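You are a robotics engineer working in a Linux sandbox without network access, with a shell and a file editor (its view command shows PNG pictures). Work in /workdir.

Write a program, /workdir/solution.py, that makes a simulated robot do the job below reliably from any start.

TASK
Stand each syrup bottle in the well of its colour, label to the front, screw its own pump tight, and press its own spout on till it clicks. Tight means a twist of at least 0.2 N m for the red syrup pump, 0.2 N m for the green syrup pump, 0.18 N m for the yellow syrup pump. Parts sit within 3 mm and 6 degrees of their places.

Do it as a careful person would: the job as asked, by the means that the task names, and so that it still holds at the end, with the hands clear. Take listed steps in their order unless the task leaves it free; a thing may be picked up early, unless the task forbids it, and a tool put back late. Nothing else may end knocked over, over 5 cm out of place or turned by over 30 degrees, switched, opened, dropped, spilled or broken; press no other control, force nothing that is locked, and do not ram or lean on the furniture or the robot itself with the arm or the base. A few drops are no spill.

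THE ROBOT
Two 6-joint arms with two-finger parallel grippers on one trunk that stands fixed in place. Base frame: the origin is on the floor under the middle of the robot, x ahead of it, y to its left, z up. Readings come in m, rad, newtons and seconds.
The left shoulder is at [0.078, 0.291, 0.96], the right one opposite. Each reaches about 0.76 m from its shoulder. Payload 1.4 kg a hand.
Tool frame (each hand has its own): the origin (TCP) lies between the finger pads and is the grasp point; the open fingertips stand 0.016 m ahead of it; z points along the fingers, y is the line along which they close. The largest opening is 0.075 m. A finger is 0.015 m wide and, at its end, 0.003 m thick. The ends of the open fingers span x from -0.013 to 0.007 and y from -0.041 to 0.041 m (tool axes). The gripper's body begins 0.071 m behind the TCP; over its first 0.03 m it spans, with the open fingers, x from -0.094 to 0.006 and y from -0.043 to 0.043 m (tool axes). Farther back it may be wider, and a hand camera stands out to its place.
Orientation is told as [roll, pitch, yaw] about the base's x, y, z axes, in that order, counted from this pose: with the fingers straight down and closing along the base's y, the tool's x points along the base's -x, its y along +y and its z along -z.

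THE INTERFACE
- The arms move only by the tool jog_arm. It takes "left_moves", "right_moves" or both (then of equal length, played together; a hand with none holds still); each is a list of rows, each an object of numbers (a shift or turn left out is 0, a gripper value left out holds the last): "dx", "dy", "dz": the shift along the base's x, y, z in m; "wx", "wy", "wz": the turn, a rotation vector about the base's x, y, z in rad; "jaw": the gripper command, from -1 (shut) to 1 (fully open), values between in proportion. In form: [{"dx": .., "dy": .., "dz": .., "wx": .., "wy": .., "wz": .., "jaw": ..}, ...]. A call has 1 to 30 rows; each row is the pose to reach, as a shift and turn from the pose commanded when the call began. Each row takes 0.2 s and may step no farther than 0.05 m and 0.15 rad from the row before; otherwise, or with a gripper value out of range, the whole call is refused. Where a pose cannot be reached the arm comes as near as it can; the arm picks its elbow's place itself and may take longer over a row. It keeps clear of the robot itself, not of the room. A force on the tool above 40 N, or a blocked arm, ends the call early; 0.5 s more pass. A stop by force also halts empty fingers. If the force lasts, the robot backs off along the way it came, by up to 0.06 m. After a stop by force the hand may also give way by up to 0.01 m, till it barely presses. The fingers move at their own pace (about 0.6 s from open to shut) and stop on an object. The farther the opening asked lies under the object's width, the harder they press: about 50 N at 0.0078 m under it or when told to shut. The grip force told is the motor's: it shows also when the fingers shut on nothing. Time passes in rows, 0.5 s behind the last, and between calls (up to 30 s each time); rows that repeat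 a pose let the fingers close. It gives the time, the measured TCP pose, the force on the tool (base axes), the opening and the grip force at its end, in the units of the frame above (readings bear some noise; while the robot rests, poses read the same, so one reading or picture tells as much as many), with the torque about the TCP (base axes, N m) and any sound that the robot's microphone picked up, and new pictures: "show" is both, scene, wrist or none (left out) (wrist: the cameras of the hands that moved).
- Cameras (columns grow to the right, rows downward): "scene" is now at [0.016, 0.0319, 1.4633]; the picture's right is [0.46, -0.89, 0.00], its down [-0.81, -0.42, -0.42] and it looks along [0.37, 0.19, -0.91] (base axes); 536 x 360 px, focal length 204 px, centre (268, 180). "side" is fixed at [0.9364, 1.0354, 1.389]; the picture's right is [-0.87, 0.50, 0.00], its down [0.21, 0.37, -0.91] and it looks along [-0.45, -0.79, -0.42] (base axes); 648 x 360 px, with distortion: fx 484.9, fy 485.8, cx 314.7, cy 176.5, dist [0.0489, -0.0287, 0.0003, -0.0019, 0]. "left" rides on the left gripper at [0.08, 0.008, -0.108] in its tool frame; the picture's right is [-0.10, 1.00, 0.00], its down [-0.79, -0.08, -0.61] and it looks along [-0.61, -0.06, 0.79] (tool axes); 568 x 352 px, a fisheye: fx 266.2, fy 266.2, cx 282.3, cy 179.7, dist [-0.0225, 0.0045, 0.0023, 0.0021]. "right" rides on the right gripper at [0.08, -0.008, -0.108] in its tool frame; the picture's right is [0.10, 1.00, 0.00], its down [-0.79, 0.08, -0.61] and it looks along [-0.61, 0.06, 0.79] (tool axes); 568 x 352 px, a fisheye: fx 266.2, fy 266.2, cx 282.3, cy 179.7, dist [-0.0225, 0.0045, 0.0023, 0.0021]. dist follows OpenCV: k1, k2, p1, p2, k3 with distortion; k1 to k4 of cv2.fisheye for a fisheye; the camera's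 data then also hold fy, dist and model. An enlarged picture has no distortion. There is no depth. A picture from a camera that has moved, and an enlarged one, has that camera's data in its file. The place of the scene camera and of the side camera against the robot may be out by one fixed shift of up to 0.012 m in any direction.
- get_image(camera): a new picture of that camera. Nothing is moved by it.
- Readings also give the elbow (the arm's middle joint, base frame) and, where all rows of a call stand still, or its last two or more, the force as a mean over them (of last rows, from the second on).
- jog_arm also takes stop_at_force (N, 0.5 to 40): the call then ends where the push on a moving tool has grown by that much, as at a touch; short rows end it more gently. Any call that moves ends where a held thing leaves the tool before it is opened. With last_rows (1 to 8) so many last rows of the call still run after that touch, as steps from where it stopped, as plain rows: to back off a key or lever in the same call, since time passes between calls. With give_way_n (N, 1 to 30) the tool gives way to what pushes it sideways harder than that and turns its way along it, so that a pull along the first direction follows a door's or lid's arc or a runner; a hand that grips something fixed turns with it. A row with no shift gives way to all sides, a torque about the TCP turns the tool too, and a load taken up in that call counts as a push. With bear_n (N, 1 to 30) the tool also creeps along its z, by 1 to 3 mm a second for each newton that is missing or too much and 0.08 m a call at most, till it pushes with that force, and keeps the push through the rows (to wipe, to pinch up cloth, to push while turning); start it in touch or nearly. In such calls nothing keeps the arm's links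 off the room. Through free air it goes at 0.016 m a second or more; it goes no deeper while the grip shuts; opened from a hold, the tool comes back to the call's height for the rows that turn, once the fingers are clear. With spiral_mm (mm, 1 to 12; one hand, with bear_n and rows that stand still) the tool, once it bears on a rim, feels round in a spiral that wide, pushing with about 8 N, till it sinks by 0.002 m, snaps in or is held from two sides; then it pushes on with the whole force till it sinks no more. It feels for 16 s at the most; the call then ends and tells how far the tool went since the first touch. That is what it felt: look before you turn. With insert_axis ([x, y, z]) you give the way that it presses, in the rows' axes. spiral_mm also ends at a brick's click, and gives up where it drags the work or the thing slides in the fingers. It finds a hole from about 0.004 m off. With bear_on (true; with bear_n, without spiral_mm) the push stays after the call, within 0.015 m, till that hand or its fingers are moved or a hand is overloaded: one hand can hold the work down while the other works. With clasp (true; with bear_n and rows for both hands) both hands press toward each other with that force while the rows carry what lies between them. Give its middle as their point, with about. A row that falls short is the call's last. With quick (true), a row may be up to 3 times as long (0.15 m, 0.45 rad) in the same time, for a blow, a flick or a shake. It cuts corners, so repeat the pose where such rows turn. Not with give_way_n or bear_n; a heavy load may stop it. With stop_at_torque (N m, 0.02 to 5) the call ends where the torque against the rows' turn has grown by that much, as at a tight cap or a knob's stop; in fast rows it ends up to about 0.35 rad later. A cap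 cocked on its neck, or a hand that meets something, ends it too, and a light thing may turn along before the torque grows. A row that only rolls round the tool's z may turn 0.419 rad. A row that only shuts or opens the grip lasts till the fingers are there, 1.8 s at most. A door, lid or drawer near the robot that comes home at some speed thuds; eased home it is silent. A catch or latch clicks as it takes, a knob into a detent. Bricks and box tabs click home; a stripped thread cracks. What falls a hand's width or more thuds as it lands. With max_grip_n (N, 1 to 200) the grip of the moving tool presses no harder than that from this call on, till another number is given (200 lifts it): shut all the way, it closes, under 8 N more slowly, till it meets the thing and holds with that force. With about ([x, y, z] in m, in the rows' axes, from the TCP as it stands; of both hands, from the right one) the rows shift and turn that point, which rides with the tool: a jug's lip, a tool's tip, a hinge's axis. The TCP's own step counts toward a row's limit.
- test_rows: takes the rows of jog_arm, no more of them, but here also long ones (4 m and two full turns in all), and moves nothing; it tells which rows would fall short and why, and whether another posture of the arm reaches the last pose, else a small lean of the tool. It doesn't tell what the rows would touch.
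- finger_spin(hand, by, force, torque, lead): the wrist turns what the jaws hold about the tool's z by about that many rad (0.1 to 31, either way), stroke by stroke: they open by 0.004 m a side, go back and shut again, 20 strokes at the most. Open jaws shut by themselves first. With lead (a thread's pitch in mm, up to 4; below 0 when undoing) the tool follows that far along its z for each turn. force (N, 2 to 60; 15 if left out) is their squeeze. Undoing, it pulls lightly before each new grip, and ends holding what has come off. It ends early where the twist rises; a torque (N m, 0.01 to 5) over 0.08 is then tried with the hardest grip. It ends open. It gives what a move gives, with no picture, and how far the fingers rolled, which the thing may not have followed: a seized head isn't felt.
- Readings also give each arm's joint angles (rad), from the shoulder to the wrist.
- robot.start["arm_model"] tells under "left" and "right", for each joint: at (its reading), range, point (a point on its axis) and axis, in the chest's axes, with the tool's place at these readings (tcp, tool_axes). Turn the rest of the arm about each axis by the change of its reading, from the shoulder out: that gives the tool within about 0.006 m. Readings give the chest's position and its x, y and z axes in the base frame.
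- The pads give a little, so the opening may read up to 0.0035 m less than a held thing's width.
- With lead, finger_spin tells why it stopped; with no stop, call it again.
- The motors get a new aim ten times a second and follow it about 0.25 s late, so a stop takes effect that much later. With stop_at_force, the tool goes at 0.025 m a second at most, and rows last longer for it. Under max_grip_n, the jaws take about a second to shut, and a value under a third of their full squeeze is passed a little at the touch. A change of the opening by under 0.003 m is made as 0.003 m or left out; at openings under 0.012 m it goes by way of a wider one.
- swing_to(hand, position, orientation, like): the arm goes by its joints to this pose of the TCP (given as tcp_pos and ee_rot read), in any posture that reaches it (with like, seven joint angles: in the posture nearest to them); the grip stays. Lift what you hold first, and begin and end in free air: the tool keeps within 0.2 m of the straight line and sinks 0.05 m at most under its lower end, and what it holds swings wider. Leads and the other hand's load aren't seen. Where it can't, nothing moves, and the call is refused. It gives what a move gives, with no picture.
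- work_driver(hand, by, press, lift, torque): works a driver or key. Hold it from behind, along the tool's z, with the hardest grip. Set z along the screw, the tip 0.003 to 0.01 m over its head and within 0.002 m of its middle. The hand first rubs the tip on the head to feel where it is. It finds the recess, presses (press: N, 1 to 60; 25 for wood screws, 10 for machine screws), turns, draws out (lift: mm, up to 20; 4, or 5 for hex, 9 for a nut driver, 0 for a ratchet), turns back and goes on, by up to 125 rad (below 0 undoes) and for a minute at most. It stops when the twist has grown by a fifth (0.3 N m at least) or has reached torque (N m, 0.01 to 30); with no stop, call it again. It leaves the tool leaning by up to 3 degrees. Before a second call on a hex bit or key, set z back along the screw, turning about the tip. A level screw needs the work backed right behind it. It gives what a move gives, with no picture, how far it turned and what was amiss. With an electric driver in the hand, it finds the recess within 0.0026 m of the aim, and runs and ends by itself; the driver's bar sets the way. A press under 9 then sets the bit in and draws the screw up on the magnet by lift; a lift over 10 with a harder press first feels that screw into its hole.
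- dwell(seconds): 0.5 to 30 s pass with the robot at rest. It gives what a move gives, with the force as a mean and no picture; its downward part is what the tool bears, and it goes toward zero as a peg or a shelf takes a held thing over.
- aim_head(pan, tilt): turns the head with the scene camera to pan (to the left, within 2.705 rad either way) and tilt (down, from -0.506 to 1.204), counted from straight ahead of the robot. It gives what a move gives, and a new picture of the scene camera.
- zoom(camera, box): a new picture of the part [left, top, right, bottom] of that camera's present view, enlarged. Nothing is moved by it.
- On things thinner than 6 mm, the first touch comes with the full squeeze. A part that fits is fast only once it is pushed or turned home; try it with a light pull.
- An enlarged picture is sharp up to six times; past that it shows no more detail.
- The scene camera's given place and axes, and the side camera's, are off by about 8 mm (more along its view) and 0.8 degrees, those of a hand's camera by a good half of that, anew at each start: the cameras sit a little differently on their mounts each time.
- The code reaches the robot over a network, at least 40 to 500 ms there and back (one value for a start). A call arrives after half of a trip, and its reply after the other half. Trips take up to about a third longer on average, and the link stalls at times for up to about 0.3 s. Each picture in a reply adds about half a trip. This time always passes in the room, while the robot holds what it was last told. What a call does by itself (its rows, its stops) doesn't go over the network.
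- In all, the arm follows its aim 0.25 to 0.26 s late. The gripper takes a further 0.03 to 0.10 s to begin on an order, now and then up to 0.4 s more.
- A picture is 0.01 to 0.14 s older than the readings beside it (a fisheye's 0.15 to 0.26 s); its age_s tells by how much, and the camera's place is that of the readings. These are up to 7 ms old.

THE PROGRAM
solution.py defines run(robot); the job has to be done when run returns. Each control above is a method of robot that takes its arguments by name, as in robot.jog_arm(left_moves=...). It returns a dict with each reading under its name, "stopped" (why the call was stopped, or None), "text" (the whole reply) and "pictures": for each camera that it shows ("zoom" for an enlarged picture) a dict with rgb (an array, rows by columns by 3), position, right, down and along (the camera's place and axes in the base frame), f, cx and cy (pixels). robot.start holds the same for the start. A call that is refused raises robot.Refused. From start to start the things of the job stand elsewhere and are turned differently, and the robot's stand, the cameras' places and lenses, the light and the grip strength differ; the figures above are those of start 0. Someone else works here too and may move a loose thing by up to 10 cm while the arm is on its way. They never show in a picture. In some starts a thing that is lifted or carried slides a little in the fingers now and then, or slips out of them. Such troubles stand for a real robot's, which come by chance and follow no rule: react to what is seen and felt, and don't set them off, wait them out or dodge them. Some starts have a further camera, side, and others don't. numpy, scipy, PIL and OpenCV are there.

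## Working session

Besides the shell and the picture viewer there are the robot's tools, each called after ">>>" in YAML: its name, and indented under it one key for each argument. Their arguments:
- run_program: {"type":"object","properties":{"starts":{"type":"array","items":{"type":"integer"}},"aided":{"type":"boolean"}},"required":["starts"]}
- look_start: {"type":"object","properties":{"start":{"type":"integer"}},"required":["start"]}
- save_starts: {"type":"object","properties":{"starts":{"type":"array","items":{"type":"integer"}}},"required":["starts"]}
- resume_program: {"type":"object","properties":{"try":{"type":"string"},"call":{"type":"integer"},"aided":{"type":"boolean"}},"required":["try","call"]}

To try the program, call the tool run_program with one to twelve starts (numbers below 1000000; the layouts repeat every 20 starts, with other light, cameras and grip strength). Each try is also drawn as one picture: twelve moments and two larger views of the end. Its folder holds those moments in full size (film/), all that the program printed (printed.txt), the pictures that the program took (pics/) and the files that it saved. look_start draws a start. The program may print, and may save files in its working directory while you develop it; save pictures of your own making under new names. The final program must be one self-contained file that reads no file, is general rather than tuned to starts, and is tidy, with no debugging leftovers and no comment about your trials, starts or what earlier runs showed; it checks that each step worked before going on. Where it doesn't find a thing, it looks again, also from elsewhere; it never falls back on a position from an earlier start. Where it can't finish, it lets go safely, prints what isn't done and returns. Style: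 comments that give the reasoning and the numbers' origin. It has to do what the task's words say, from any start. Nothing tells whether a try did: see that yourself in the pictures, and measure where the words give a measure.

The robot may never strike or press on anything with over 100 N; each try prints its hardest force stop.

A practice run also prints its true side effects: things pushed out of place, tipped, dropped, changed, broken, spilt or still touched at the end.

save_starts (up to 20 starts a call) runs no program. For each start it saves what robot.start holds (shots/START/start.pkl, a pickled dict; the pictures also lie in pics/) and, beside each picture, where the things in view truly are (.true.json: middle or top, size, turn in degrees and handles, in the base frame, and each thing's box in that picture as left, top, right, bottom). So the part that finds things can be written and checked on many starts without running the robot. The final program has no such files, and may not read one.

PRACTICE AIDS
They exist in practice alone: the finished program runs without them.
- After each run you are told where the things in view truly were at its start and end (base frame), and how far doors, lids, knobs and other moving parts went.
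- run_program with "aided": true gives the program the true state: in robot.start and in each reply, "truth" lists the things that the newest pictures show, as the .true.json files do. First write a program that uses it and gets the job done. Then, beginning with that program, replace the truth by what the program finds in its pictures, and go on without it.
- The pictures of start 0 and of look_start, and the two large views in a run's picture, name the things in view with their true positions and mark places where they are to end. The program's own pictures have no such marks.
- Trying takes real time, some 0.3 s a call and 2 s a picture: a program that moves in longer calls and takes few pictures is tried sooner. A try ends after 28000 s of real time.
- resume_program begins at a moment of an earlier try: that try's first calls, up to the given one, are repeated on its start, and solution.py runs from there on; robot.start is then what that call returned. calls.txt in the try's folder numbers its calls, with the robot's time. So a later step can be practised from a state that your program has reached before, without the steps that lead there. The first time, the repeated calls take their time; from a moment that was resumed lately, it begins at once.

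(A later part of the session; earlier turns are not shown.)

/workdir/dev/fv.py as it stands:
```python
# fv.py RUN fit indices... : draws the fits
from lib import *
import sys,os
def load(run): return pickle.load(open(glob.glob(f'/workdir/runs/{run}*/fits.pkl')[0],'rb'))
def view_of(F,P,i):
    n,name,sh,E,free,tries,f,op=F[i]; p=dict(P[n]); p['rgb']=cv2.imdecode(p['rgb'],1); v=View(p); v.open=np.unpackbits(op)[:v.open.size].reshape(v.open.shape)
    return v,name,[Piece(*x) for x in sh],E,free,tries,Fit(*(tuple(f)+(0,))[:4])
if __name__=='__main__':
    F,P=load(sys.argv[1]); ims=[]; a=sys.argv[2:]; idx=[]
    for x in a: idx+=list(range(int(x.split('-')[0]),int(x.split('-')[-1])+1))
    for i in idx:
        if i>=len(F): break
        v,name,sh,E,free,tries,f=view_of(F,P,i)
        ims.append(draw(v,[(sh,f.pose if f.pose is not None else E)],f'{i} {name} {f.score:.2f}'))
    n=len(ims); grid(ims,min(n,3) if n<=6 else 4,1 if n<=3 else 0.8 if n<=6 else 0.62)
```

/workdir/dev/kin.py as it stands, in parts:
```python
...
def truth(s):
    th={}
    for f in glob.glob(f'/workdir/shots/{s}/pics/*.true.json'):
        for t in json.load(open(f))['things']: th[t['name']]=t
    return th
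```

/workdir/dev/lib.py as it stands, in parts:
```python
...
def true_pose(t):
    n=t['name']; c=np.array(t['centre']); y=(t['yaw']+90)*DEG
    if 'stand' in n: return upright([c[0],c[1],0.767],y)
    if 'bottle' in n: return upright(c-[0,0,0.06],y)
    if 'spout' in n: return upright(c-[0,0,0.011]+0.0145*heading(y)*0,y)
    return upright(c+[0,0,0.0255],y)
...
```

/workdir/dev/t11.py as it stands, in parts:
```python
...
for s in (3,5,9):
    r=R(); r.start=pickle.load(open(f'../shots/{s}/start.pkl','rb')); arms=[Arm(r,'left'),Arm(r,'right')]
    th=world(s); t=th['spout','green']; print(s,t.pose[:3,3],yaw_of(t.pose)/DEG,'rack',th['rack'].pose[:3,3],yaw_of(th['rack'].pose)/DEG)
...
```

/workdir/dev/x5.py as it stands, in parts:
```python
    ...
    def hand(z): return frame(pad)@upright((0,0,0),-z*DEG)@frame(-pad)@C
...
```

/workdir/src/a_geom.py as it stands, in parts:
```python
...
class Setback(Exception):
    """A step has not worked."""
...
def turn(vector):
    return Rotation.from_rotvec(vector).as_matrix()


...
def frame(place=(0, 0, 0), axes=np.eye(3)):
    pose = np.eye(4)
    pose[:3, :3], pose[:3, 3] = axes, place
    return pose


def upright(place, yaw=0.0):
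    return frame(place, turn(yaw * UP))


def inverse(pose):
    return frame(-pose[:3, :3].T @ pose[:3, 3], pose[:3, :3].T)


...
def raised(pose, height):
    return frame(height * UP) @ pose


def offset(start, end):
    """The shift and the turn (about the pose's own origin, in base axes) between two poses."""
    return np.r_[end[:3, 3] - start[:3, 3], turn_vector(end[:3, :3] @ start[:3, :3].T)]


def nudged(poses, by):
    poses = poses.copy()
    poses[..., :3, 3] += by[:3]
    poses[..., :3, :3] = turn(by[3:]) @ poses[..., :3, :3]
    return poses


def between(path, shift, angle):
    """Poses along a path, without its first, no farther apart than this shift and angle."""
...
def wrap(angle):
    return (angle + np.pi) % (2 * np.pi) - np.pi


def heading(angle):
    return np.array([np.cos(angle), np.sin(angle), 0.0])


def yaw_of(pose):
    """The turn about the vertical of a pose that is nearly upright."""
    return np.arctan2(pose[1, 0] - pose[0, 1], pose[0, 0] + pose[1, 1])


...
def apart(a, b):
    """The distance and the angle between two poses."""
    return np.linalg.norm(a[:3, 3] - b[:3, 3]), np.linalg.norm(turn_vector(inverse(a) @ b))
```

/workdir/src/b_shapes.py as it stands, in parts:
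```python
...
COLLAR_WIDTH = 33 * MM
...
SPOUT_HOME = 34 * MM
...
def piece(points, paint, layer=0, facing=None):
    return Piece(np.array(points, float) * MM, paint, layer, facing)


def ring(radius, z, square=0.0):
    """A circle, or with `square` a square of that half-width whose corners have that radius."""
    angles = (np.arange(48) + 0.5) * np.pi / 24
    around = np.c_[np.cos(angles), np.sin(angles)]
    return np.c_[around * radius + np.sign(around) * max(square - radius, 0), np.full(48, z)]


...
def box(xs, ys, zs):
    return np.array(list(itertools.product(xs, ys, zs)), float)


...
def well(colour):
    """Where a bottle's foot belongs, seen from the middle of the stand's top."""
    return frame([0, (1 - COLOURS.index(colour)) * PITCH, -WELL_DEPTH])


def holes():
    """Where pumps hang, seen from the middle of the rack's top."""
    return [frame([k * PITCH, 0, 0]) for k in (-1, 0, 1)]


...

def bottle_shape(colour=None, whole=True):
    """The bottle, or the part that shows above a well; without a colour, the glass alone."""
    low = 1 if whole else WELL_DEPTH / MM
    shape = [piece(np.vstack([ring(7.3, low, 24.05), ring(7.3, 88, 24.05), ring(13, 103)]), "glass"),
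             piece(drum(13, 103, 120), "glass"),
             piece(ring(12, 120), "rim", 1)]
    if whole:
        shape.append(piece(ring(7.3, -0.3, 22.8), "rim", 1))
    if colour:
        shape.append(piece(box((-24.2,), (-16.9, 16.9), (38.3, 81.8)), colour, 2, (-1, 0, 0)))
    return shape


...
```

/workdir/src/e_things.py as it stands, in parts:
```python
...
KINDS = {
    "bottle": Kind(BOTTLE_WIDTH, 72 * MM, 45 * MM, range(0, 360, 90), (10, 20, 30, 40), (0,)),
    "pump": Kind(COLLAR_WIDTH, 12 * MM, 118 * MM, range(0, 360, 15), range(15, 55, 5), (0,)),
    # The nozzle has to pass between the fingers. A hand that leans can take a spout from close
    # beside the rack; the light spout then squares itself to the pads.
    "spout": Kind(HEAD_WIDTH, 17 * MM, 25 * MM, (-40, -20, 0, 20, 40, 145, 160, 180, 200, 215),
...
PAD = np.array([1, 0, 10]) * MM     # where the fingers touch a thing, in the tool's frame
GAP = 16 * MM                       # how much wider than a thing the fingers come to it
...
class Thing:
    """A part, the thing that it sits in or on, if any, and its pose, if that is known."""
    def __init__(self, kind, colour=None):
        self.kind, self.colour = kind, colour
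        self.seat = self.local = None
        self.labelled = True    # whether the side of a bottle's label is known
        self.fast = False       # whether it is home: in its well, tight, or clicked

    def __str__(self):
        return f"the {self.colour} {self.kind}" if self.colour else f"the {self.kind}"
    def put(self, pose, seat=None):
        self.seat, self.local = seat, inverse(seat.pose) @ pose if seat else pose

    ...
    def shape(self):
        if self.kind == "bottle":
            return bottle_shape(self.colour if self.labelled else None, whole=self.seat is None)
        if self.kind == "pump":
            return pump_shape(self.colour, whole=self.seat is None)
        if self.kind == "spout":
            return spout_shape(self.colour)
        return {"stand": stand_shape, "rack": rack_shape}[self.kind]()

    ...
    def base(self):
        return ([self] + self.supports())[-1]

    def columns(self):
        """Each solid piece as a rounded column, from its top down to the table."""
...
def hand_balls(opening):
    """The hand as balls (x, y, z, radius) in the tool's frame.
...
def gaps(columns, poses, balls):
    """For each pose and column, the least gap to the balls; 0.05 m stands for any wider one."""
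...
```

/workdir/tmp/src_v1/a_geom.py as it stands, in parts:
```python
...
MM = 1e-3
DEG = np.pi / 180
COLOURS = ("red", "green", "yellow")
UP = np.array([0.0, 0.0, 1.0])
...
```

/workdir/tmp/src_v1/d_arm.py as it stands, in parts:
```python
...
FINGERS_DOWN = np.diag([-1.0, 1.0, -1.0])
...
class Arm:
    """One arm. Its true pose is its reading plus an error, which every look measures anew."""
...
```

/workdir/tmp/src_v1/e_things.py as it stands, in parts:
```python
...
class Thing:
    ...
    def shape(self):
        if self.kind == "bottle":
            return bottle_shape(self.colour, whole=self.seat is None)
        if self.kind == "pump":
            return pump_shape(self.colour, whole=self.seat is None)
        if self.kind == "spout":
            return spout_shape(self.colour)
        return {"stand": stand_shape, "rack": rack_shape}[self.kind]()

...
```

```bash
cd /workdir; cat > src/f_plan.py <<'P'
# ---------------------------------------------------------------- planning

LOOK_BACK = 90 * MM     # the hand comes to a thing, and leaves it, over this length of its own z
LEAST_GAP = 2 * MM
WIDE_GAP = 40 * MM      # kept where the hand has not looked yet: the readings may be out by 25 mm
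LEAST_ROOM = 5 * DEG
RELAY_COST = 6          # what one more setting down is worth, against the costs of `strain`

Leg = namedtuple("Leg", "arm grip rest way")


class Rest(namedtuple("Rest", "local seat cost", defaults=[0.0])):
    """A place for a thing: a pose against its seat or, without a seat, in the base frame."""

    @property
    def pose(self):
        return self.seat.pose @ self.local if self.seat else self.local


def hand_axes(azimuth, tilt):
    """The hand facing along the azimuth, its fingers tilted that way from straight down."""
    return turn(azimuth * UP) @ turn([0, -tilt, 0]) @ FINGERS_DOWN


def azimuth_of(hand):
    return np.arctan2(-hand[0, 1], hand[1, 1])


def bearing(arm, pose):
    """The azimuth at which the arm points straight out to this pose."""
    out = pose[:2, 3] - arm.base[:2]
    return np.arctan2(out[1], out[0])


def grip_on(kind, azimuth, tilt, lean=0.0):
    """The tool's pose in the frame of the thing that it grips."""
    axes = turn(lean * heading(azimuth)) @ hand_axes(azimuth, tilt)
    return frame(KINDS[kind].pads * UP, axes) @ frame(-PAD)


def backed(poses, distance):
    return poses @ frame([0, 0, -distance])


def strain(arm, hands, opening, columns, lift=0.0):
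    """How awkward it is to come to each of these tool poses; infinite where it can't be done."""
    cost = np.full(len(hands), np.inf)
    near = np.flatnonzero(arm.room(hands) > LEAST_ROOM)
    if len(near):
        hands = hands[near]
        stations = [hands, backed(hands, LOOK_BACK / 2), backed(hands, LOOK_BACK)]
        room = np.min([arm.room(poses) for poses in stations + [raised(hands, lift)]], axis=0)
        gap = np.min([gaps(columns, poses, hand_balls(opening)) for poses in stations], axis=0)
        tilt = np.arccos(np.clip(-hands[:, 2, 2], -1, 1))
        # Near 25 degrees of tilt the camera sees a thing best, from the side and from above.
        cost[near] = np.where((room < LEAST_ROOM) | (gap.min(1) < LEAST_GAP), np.inf,
                              3 * np.exp((LEAST_ROOM - room) / (5 * DEG))
                              + 3 * np.exp((LEAST_GAP - gap) / (6 * MM)).sum(1)
                              + ((tilt - 25 * DEG) / (20 * DEG)) ** 2)
    return cost


def next_leg(arms, thing, goals, rests, columns):
    """The next carry on the cheapest way to one of the goals, with up to two rests between.

    A rest lets the other arm take the thing over, or the same arm take it from another side.
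    """
    kind = KINDS[thing.kind]
    ways = list(itertools.product(kind.headings, kind.tilts))
    grips = np.array([[grip_on(thing.kind, *np.radians([*way, lean])) for way in ways]
                      for lean in kind.leans])

    def costs(places, choices=grips[0], hands=arms):
        """Indexed by place, and by arm and way together."""
        poses = (np.array([place.pose for place in places])[:, None] @ choices).reshape(-1, 4, 4)
        return np.hstack([strain(arm, poses, kind.width + GAP, columns, kind.lift)
                          .reshape(len(places), -1) for arm in hands])

    holders = [arm for arm in arms if arm.load is thing]
    if holders:
        held = inverse(holders[0].hold)
    else:
        leaning = np.vstack([costs([thing], choices) + abs(lean) / 4
                             for lean, choices in zip(kind.leans, grips)])
        taking = leaning.min(0)
        np.add.at(taking, thing.failed_ways, 3)

    def first_carry(places, placing):
        return costs(places, held[None], holders) if holders else taking + placing

    ending = costs(goals)
    places, total = goals, first_carry(goals, ending)
    if rests and total.min() > RELAY_COST:
        resting, onward = costs(rests), ending
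        tolls = RELAY_COST + np.array([[rest.cost] for rest in rests])
        for _ in range(2):
            remaining = tolls + (resting + onward.min(0)).min(1, keepdims=True)
            onward = np.vstack([ending, resting + remaining])
        places, total = goals + rests, np.vstack([total, first_carry(rests, resting) + remaining])
    if not np.isfinite(total.min()):
        raise Setback(f"no arm can take {thing} to its place")
    place, way = np.unravel_index(total.argmin(), total.shape)
    if holders:
        return Leg(holders[0], held, places[place], None)
    grip = grips[leaning[:, way].argmin(), way % len(ways)]
    return Leg(arms[way // len(ways)], grip, places[place], way)


def best_stroke(arms, pump, columns):
    """The arm, the tilt and the first and last azimuth for strokes that turn a pump clockwise."""
    options = []
    for arm, tilt in itertools.product(arms, np.radians(range(15, 50, 5))):
        azimuths = bearing(arm, pump.pose) + np.radians(range(120, -125, -5))
        hands = frame(pump.pose[:3, 3]) @ np.array([grip_on("pump", a, tilt) for a in azimuths])
        cost = strain(arm, hands, COLLAR_WIDTH + GAP, columns)
        # Over more than 80 degrees the arm's errors change enough to tug at the bottle.
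        for steps in (16, 12, 9, 6, 4):
            options += [(cost[k:k + steps + 1].max() + 32 / steps, arm, tilt, *azimuths[[k, k + steps]])
                        for k in range(len(cost) - steps)]
    cost, *stroke = min(options, key=lambda option: option[0])
    if not np.isfinite(cost):
        raise Setback(f"no arm has room to turn {pump}")
    return stroke


def route(arm, goal, columns, balls):
    """A way through free air: up, across and down, as low and as straight as is clear."""
    ends = arm.pose, goal

    def facing(pose):
        """The hand's azimuth, counted from the arm's own so that it never wraps round."""
        return bearing(arm, pose) + wrap(azimuth_of(pose) - bearing(arm, pose))

    def via(pose, height, inward):
        return frame(max(height - pose[2, 3], 0) * UP - inward * heading(bearing(arm, pose))) @ pose

    swung = facing(goal) - facing(ends[0])
    end_gaps = gaps(columns, np.array(ends), balls)
    least_room = min(arm.room(np.array(ends)).min() - DEG, 2 * DEG)
    best, best_cost = None, np.inf
    for rise, inward in itertools.product(np.arange(-0.12, 0.22, 0.02), np.arange(0, 0.13, 0.04)):
        height = max(pose[2, 3] for pose in ends) + rise
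        first, last = (via(pose, height, inward) for pose in ends)
        halves = [nudged(pose, np.r_[0, 0, 0, sign * swung / 2 * UP])
                  for pose, sign in ((first, 1), (last, -1))]
        path = [ends[0], first, nudged(halves[0], offset(*halves) / 2), last, goal]
        length = sum(apart(a, b)[0] for a, b in zip(path, path[1:]))
        if length > best_cost:
            continue
        poses = np.array(between(path, 10 * MM, 4 * DEG))
        gap = gaps(columns, poses, balls)
        # A column that is near at either end has to be left behind little by little.
        away = np.linalg.norm(poses[:, None, :3, 3] - np.array(ends)[:, :3, 3], axis=2)
        wanted = np.minimum((end_gaps + 0.2 * away[..., None]).min(1) - MM, WIDE_GAP)
        cost = length + np.max(wanted - gap, initial=0) / (10 * MM)
        clear = (gap > np.minimum(end_gaps.min(0) - 4 * MM, 10 * MM)).all()
        if clear and cost < best_cost and arm.room(poses).min() > least_room:
            best, best_cost = path[1:], cost
    if best is None:
        raise Setback(f"{arm} has no free way")
    return best
P
python3 - <<'P'
import re
s=open('/workdir/src/e_things.py').read()
s=s.replace('''        self.labelled = True    # whether the side of a bottle's label is known
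''','')
s=s.replace('''        self.fast = False       # whether it is home: in its well, tight, or clicked
''','''        self.fast = False       # whether it is home: in its well, tight, or clicked
        self.failed_ways = []   # the grips with which taking it has gone wrong
''')
s=s.replace("bottle_shape(self.colour if self.labelled else None, whole=self.seat is None)","bottle_shape(self.colour, whole=self.seat is None)")
open('/workdir/src/e_things.py','w').write(s)
s=open('/workdir/src/b_shapes.py').read()
s=s.replace('''def bottle_shape(colour=None, whole=True):
    """The bottle, or the part that shows above a well; without a colour, the glass alone."""''','''def bottle_shape(colour, whole=True):
    """The bottle, or the part that shows above a well."""''')
s=s.replace('''             piece(ring(12, 120), "rim", 1)]
''','''             piece(ring(12, 120), "rim", 1),
             piece(box((-24.2,), (-16.9, 16.9), (38.3, 81.8)), colour, 2, (-1, 0, 0))]
''')
s=s.replace('''    if colour:
        shape.append(piece(box((-24.2,), (-16.9, 16.9), (38.3, 81.8)), colour, 2, (-1, 0, 0)))
''','')
open('/workdir/src/b_shapes.py','w').write(s)
P
mv src/g_hands.py tmp/g_hands_old.py
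cat > dev/t10.py <<'P'
from lib import *
from kin import truth
import sys
class R: pass
def mk(k,c,P):
    t=Thing(k,c); t.put(P); return t
def world(s):
    T=truth(s); th={}
    for n,t in T.items():
        c=n.split()[0]; P=true_pose(t)
        if 'stand' in n: th['stand']=mk('stand',None,P)
        elif 'tray' in n: continue
        elif 'bottle' in n: th['bottle',c]=mk('bottle',c,P)
        elif 'spout' in n: th['spout',c]=mk('spout',c,P@frame([0.0145,0,0]))
        else: th['pump',c]=mk('pump',c,P)
    d=th['pump','red'].pose[:3,3]-th['pump','green'].pose[:3,3]
    th['rack']=mk('rack',None,upright(th['pump','yellow'].pose[:3,3],np.arctan2(d[1],d[0])))
    for c in COLOURS: th['pump',c].put(th['pump',c].pose,th['rack'])
    return th
if __name__=='__main__':
  for s in range(20):
    r=R(); r.start=pickle.load(open(f'../shots/{s}/start.pkl','rb')); arms=[Arm(r,'left'),Arm(r,'right')]
    try: th=world(s); [th[k,c] for k in KINDS for c in COLOURS]
    except KeyError as e: print(s,'missing',e); continue
    out=[];t0=time.time(); rack=th['rack']
    for kind in KINDS:
        todo=sorted(COLOURS,key=lambda c:-np.linalg.norm((th['stand'].pose@well(c))[:2,3]-[0.06,-0.3 if kind=='pump' else 0])); n=0
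        while todo:
            c=todo.pop(0); n+=1
            t=th[kind,c]
            cols=[k for o in th.values() if o is not t for k in o.columns()]
            if kind=='bottle': goals=[Rest(well(c),th['stand'])]
            if kind=='pump': goals=[Rest(upright(0.110*UP,y*DEG),th['bottle',c]) for y in range(0,360,15)]
            if kind=='spout': goals=[Rest(upright(SPOUT_HOME*UP,yaw_of(inverse(th['pump',c].pose)@th['stand'].pose)),th['pump',c])]
            if kind=='pump': rests=[Rest(h@upright((0,0,0),y*DEG),rack) for y in range(0,360,15) for h in holes() if all(apart(th['pump',o].pose,rack.pose@h)[0]>0.02 for o in COLOURS if o!=c)]
            else:
                sp=np.array([frame([x,y,0.73]) for x in np.arange(0.34,0.56,0.04) for y in np.arange(-0.2,0.45,0.04)])
                sp=sp[gaps(cols,sp,np.zeros((1,4))).min(1)>0.045]
                rests=[Rest(p@upright((0,0,0),y*DEG),None) for p in sp for y in range(0,360,30)]
            txt=''
            for k in range(4):
                try: leg=next_leg(arms,t,goals,rests,cols)
                except Setback as e:
                    if n<6: txt+='later'; todo.append(c)
                    else: txt+='FAIL'; t.put(goals[0].pose,goals[0].seat)
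                    break
                txt+=leg.arm.side[0].upper()+'%d'%round(np.arccos(min(1,-leg.grip[2,2]))/DEG)
                t.put(leg.rest.pose,leg.rest.seat)
                if any(leg.rest is g for g in goals):
                    if kind=='pump':
                        a,ti,a0,a1=best_stroke(arms,t,cols); txt+='(%s%d,%d)'%(a.side[0],round(ti/DEG),round((a0-a1)/DEG))
                    break
            out.append(c[0]+':'+txt)
        out.append('|')
    print(s,' '.join(out),'%.1fs'%(time.time()-t0),flush=True)
P
cd dev; python3 t10.py
```

```text
0 r:L30 g:L20 y:L20 | r:later g:R45(l25,80) y:R30(l25,80) r:R30L45(l25,80) | r:L30 g:L40 y:L40 | 2.6s
1 r:L30 g:L20 y:L20 | r:R45(l30,80) g:L35(l25,80) y:R35(l25,80) | r:L31 g:L22 y:L30 | 6.7s
2 r:L30 g:L20 y:L30 | r:later g:R45(l30,80) y:R30(r30,80) r:R35L50(l30,80) | r:L40 g:L40 y:R40 | 2.1s
3 r:L30 g:L30 y:L30 | r:R50(l35,80) g:R35(l30,80) y:R25(r25,80) | r:L40 g:R30L30 y:R30R30 | 4.7s
4 r:L30 g:L20 y:L30 | r:later g:L45(l30,80) y:R40(l35,80) r:R35L45(l30,80) | r:L30 g:L40 y:R40 | 2.1s
5 r:L30 g:L30 y:L30 | r:later g:R45(l35,80) y:R30(r30,80) r:later r:later r:FAIL | r:L40 g:R5L30 y:R40L30 | 6.1s
6 y:L30 g:L30 r:L30 | r:R45(l25,80) g:R40(l25,80) y:R35(r30,80) | y:R30 g:R30 r:L40 | 1.4s
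7 y:L30 g:L30 r:L30 | r:later g:R50(l25,80) y:R45(l35,80) r:R35L45(l25,80) | y:R40 g:R30L30 r:L30 | 4.3s
8 y:L30 g:L30L30 r:L20 | y:R50(l30,80) g:R40(l25,80) r:R35(l25,80) | y:R30L30 g:R40 r:R30 | 3.1s
9 r:L30 g:L20 y:L20 | r:later g:R40(l25,80) y:R30(l25,80) r:R35L45(l25,80) | r:L30 g:L40 y:R30L30 | 4.4s
10 r:L20 g:L20 y:L30 | r:later g:L35(l25,80) y:R40(l25,80) r:R30L35(l25,80) | r:L20 g:L30 y:L40 | 2.0s
11 y:L20 g:L30L30 r:L20 | y:R50(l25,80) g:R40(l25,80) r:R35(l25,80) | y:L40 g:L30L20 r:R30 | 3.7s
12 r:L30 g:L20 y:L30 | r:later g:L35(l25,80) y:R40(l25,80) r:R35L35(l25,80) | r:L30 g:L30 y:L40 | 2.1s
13 r:L30 g:L20 y:L30 | r:later g:R40(l30,80) y:R30(l25,80) r:R35L50(l35,80) | r:L40 g:L40 y:R30L30 | 3.8s
14 r:L20 g:L20 y:L30 | r:later g:L40(l25,80) y:R45(l30,80) r:R40L40(l25,80) | r:L30 g:R30L30 y:L40 | 3.5s
15 y:L20 g:L30L30 r:L10 | y:R50(l30,80) g:R35(l25,80) r:R35(l25,80) | y:R30L30 g:R30 r:R30 | 3.7s
16 r:L30 g:L20 y:L30 | r:later g:R40(l30,80) y:R30(r30,80) r:later r:later r:FAIL | r:L40 g:L40 y:R40 | 4.4s
17 y:L20 g:L30L30 r:L10 | y:R50(l30,80) g:R40(l25,80) r:R35(l25,80) | y:R30L30 g:R40 r:R30 | 3.3s
18 r:L40 g:L20L30 y:L20 | r:R45(l40,80) g:R40(l30,80) y:R40(l25,80) | r:R20R40 g:R30L30 y:R30L30 | 8.2s
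19 r:L30 g:L20 y:L30 | r:later g:R45(l35,80) y:R35(l30,80) r:later r:later r:FAIL | r:L40 g:L40 y:R30L30 | 6.7s
```

```bash
cd /workdir/dev; cat > t14.py <<'P'
from t10 import *
for s in (2,5,7,13,16,19):
    r=R(); r.start=pickle.load(open(f'../shots/{s}/start.pkl','rb')); arms=[Arm(r,'left'),Arm(r,'right')]
    th=world(s); W=th['stand'].pose@well('red'); rack=th['rack']
    print(s,'well',W[:2,3],'holes',[(rack.pose@h)[:2,3] for h in holes()])
    for name,arm,P in (('R well',arms[1],raised(W,0.112)),('L hole',arms[0],rack.pose@min(holes(),key=lambda h:(rack.pose@h)[0,3]))):
        o=[]
        for tilt in range(40,85,5):
            hands=frame(P[:3,3])@np.array([grip_on('pump',a*DEG,tilt*DEG) for a in range(-180,180,5)])
            room=np.min([arm.room(p) for p in (hands,backed(hands,0.09),raised(hands,0.118))],0)
            o.append('%d:%.0f/%.0f'%(tilt,room.max()/DEG,arm.room(hands).max()/DEG))
        print('  ',name,*o)
P
python3 t14.py
```

```text
2 well [0.5342 0.1403] holes [array([ 0.3983, -0.236 ]), array([ 0.483, -0.229]), array([ 0.5677, -0.222 ])]
   R well 40:-16/-3 45:-9/4 50:-1/11 55:6/17 60:12/23 65:19/29 70:25/33 75:30/37 80:32/40
   L hole 40:-9/3 45:-2/10 50:5/17 55:12/23 60:19/29 65:25/34 70:31/38 75:36/41 80:33/39
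5 well [0.5672 0.1009] holes [array([ 0.452 , -0.2275]), array([ 0.537, -0.226]), array([ 0.622 , -0.2245])]
   R well 40:-16/-2 45:-8/5 50:-1/11 55:6/18 60:13/24 65:19/29 70:25/33 75:30/37 80:32/40
   L hole 40:-16/-4 45:-9/2 50:-2/9 55:5/15 60:12/21 65:18/26 70:24/30 75:29/34 80:30/36
7 well [0.4478 0.1952] holes [array([ 0.407 , -0.1805]), array([ 0.492, -0.18 ]), array([ 0.577 , -0.1795])]
   R well 40:-10/3 45:-3/10 50:4/17 55:11/23 60:18/29 65:24/35 70:30/39 75:36/43 80:34/41
   L hole 40:3/17 45:10/24 50:18/30 55:25/36 60:32/42 65:38/47 70:44/50 75:42/46 80:35/41
13 well [0.5496 0.0995] holes [array([ 0.4033, -0.2115]), array([ 0.488, -0.219]), array([ 0.5727, -0.2265])]
   R well 40:-11/2 45:-4/9 50:3/16 55:10/23 60:17/28 65:24/34 70:30/38 75:35/42 80:33/41
   L hole 40:-4/9 45:3/16 50:11/23 55:18/29 60:24/34 65:31/40 70:37/44 75:38/45 80:36/41
16 well [0.5185 0.1296] holes [array([ 0.404, -0.242]), array([ 0.489, -0.24 ]), array([ 0.574, -0.238])]
   R well 40:-10/4 45:-3/11 50:4/17 55:11/24 60:18/30 65:25/35 70:31/39 75:36/43 80:34/41
   L hole 40:-12/0 45:-4/7 50:3/14 55:10/20 60:16/26 65:23/31 70:28/35 75:34/39 80:32/39
19 well [0.5852 0.1228] holes [array([ 0.4061, -0.2325]), array([ 0.491, -0.236]), array([ 0.5759, -0.2395])]
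   R well 40:-24/-11 45:-17/-4 50:-10/2 55:-3/9 60:4/14 65:10/20 70:16/24 75:22/28 80:26/31
   L hole 40:-10/3 45:-2/10 50:5/16 55:12/23 60:19/28 65:25/33 70:31/38 75:36/41 80:32/39
```

```bash
cd /workdir; grep -E "fit|^off" runs/018_start0/log.txt | cut -c1-150 | sed -n 18,48p; cd dev; python3 - <<'P'
from fv import *
F,P=load('018')
print([(i,f[1]) for i,f in enumerate(F)][18:36])
P
```

```text
off (0, 0, 18) [0.32 0.4  1.01] [-2.4  0.8 -0.9] None
off (0, 0, 31) [0.17 0.01 6.9 ] [-1.1  2.1  4.1] stopped in row 12 (l
  fit14 #34 check_load the yellow bottle f373 score 1.00 shown 0.83 m 0.83 d [ 0.11  0.2  -0.17] [0.14 0.1  0.23] 0.17s
  fit15 #34 fit the stand f373 score 0.82 shown 0.61 m 0.91 d [-1.79 -0.19  2.39] [-0.4   0.04  0.18] 0.23s
off end [1.41 0.33 0.61] [ 1.04 -0.08  0.81] [-1.1  2.1  4.1]
  fit16 #37 fit the stand f408 score 0.83 shown 0.94 m 0.91 d [-0.19 -0.05  1.  ] [-0.1  -0.08 -0.09] 0.33s
  fit17 #37 fit the yellow bottle f408 score 0.98 shown 1.00 m 0.81 d [ 1.09 -0.18 -0.08] [-0.07 -0.24  0.78] 0.14s
  fit18 #40 fit the yellow pump f916 score 0.91 shown 1.00 m 0.87 d [ 1.27 -1.38 -8.52] [-0.67  3.09 -0.  ] 0.21s
  fit19 #42 fit the yellow pump f1093 score 0.80 shown 1.00 m 0.86 d [-1.73 -2.99  0.85] [0.31 0.2  0.  ] 0.17s
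  fit20 #45 fit the yellow pump f840 score 0.68 shown 1.00 m 0.80 d [-1.38 -1.41  1.01] [ 0.27 -0.1   0.  ] 0.16s
  fit21 #50 check_load the yellow pump f531 score 0.83 shown 0.79 m 0.77 d [-0.18 -0.03  0.59] [-0.3  -0.84 -0.  ] 0.13s
  fit22 #52 check_load the yellow pump f448 score 0.86 shown 0.78 m 0.91 d [ 0.04  0.01 -0.04] [0.08 0.16 0.  ] 0.13s
  fit23 #52 fit the stand f448 score 0.94 shown 0.63 m 0.95 d [0.97 7.3  5.54] [ 1.04 -1.36  4.61] 0.43s
  fit24 #52 fit the yellow bottle f448 score 0.99 shown 0.73 m 0.91 d [-1.15  0.14  0.07] [0.01 0.11 0.06] 0.12s
  fit25 #54 check_load the yellow pump f502 score 1.00 shown 0.79 m 0.91 d [ 0.03 -0.   -0.14] [-0.01  0.33 -0.  ] 0.11s
  fit26 #54 fit the stand f502 score 1.00 shown 0.70 m 0.94 d [ 0.41 -0.62  2.2 ] [-0.06 -0.08 -0.05] 0.32s
  fit27 #54 fit the yellow bottle f502 score 1.00 shown 0.79 m 0.89 d [-0.07 -0.33 -0.06] [0.02 0.26 0.33] 0.12s
  fit28 #56 check_load the yellow pump f501 score 0.93 shown 0.78 m 0.91 d [0.16 0.   0.12] [ 0.06 -0.66 -0.  ] 0.13s
  fit29 #56 fit the stand f501 score 1.00 shown 0.70 m 0.95 d [-0.12 -0.37  0.64] [ 0.09 -0.04  0.03] 0.33s
  fit30 #56 fit the yellow bottle f501 score 0.99 shown 0.76 m 0.89 d [ 0.05  0.01 -0.04] [-0.02  0.25  0.25] 0.12s
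  fit31 #58 check_load the yellow pump f488 score 0.79 shown 0.68 m 0.86 d [-0.2   0.02 -0.02] [-0.01  0.42 -0.  ] 0.12s
  fit32 #58 fit the stand f488 score 0.98 shown 0.67 m 0.92 d [-0.65 -0.25 -2.04] [-0.06 -0.03  0.01] 0.29s
  fit33 #58 fit the yellow bottle f488 score 0.92 shown 1.00 m 0.77 d [-0.   -0.64 -0.05] [-0.15  0.18  0.12] 0.13s
off 35 [-0.04  0.59 39.77] [0.12 0.06 0.2 ] [-0.4  0.2 -0.8]
  fit34 #60 check_load the yellow pump f482 score 0.93 shown 0.67 m 0.92 d [ 0.03  0.06 -0.04] [0.06 0.14 0.  ] 0.12s
  fit35 #60 fit the stand f482 score 1.00 shown 0.69 m 0.94 d [-0.61 -0.38 -0.54] [-0.01 -0.03  0.05] 0.30s
  fit36 #60 fit the yellow bottle f482 score 0.94 shown 0.82 m 0.83 d [ 0.02 -0.02  0.02] [-0.18  0.13  0.01] 0.14s
off 14 [ 1.62  0.52 17.82] [ 0.14 -0.05  0.2 ] [-0.1  0.4  0.1]
  fit37 #62 check_load the yellow pump f481 score 0.98 shown 0.68 m 0.92 d [ 0.1  -0.06 -0.08] [-0.07  0.04  0.  ] 0.12s
  fit38 #62 fit the stand f481 score 1.00 shown 0.69 m 0.94 d [-0.6  -0.13 -0.12] [0.07 0.24 0.07] 0.31s
  fit39 #62 fit the yellow bottle f481 score 0.91 shown 0.67 m 0.80 d [-0.07  0.03 -0.03] [-0.02 -0.02  0.04] 0.11s
[(18, 'fit the yellow pump'), (19, 'fit the yellow pump'), (20, 'fit the yellow pump'), (21, 'check_load the yellow pump'), (22, 'check_load the yellow pump'), (23, 'fit the stand'), (24, 'fit the yellow bottle'), (25, 'check_load the yellow pump'), (26, 'fit the stand'), (27, 'fit the yellow bottle'), (28, 'check_load the yellow pump'), (29, 'fit the stand'), (30, 'fit the yellow bottle'), (31, 'check_load the yellow pump'), (32, 'fit the stand'), (33, 'fit the yellow bottle'), (34, 'check_load the yellow pump'), (35, 'fit the stand')]
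```

```bash
cd /workdir/dev; python3 fv.py 018 23 29 35
```

```text
(no output)
```

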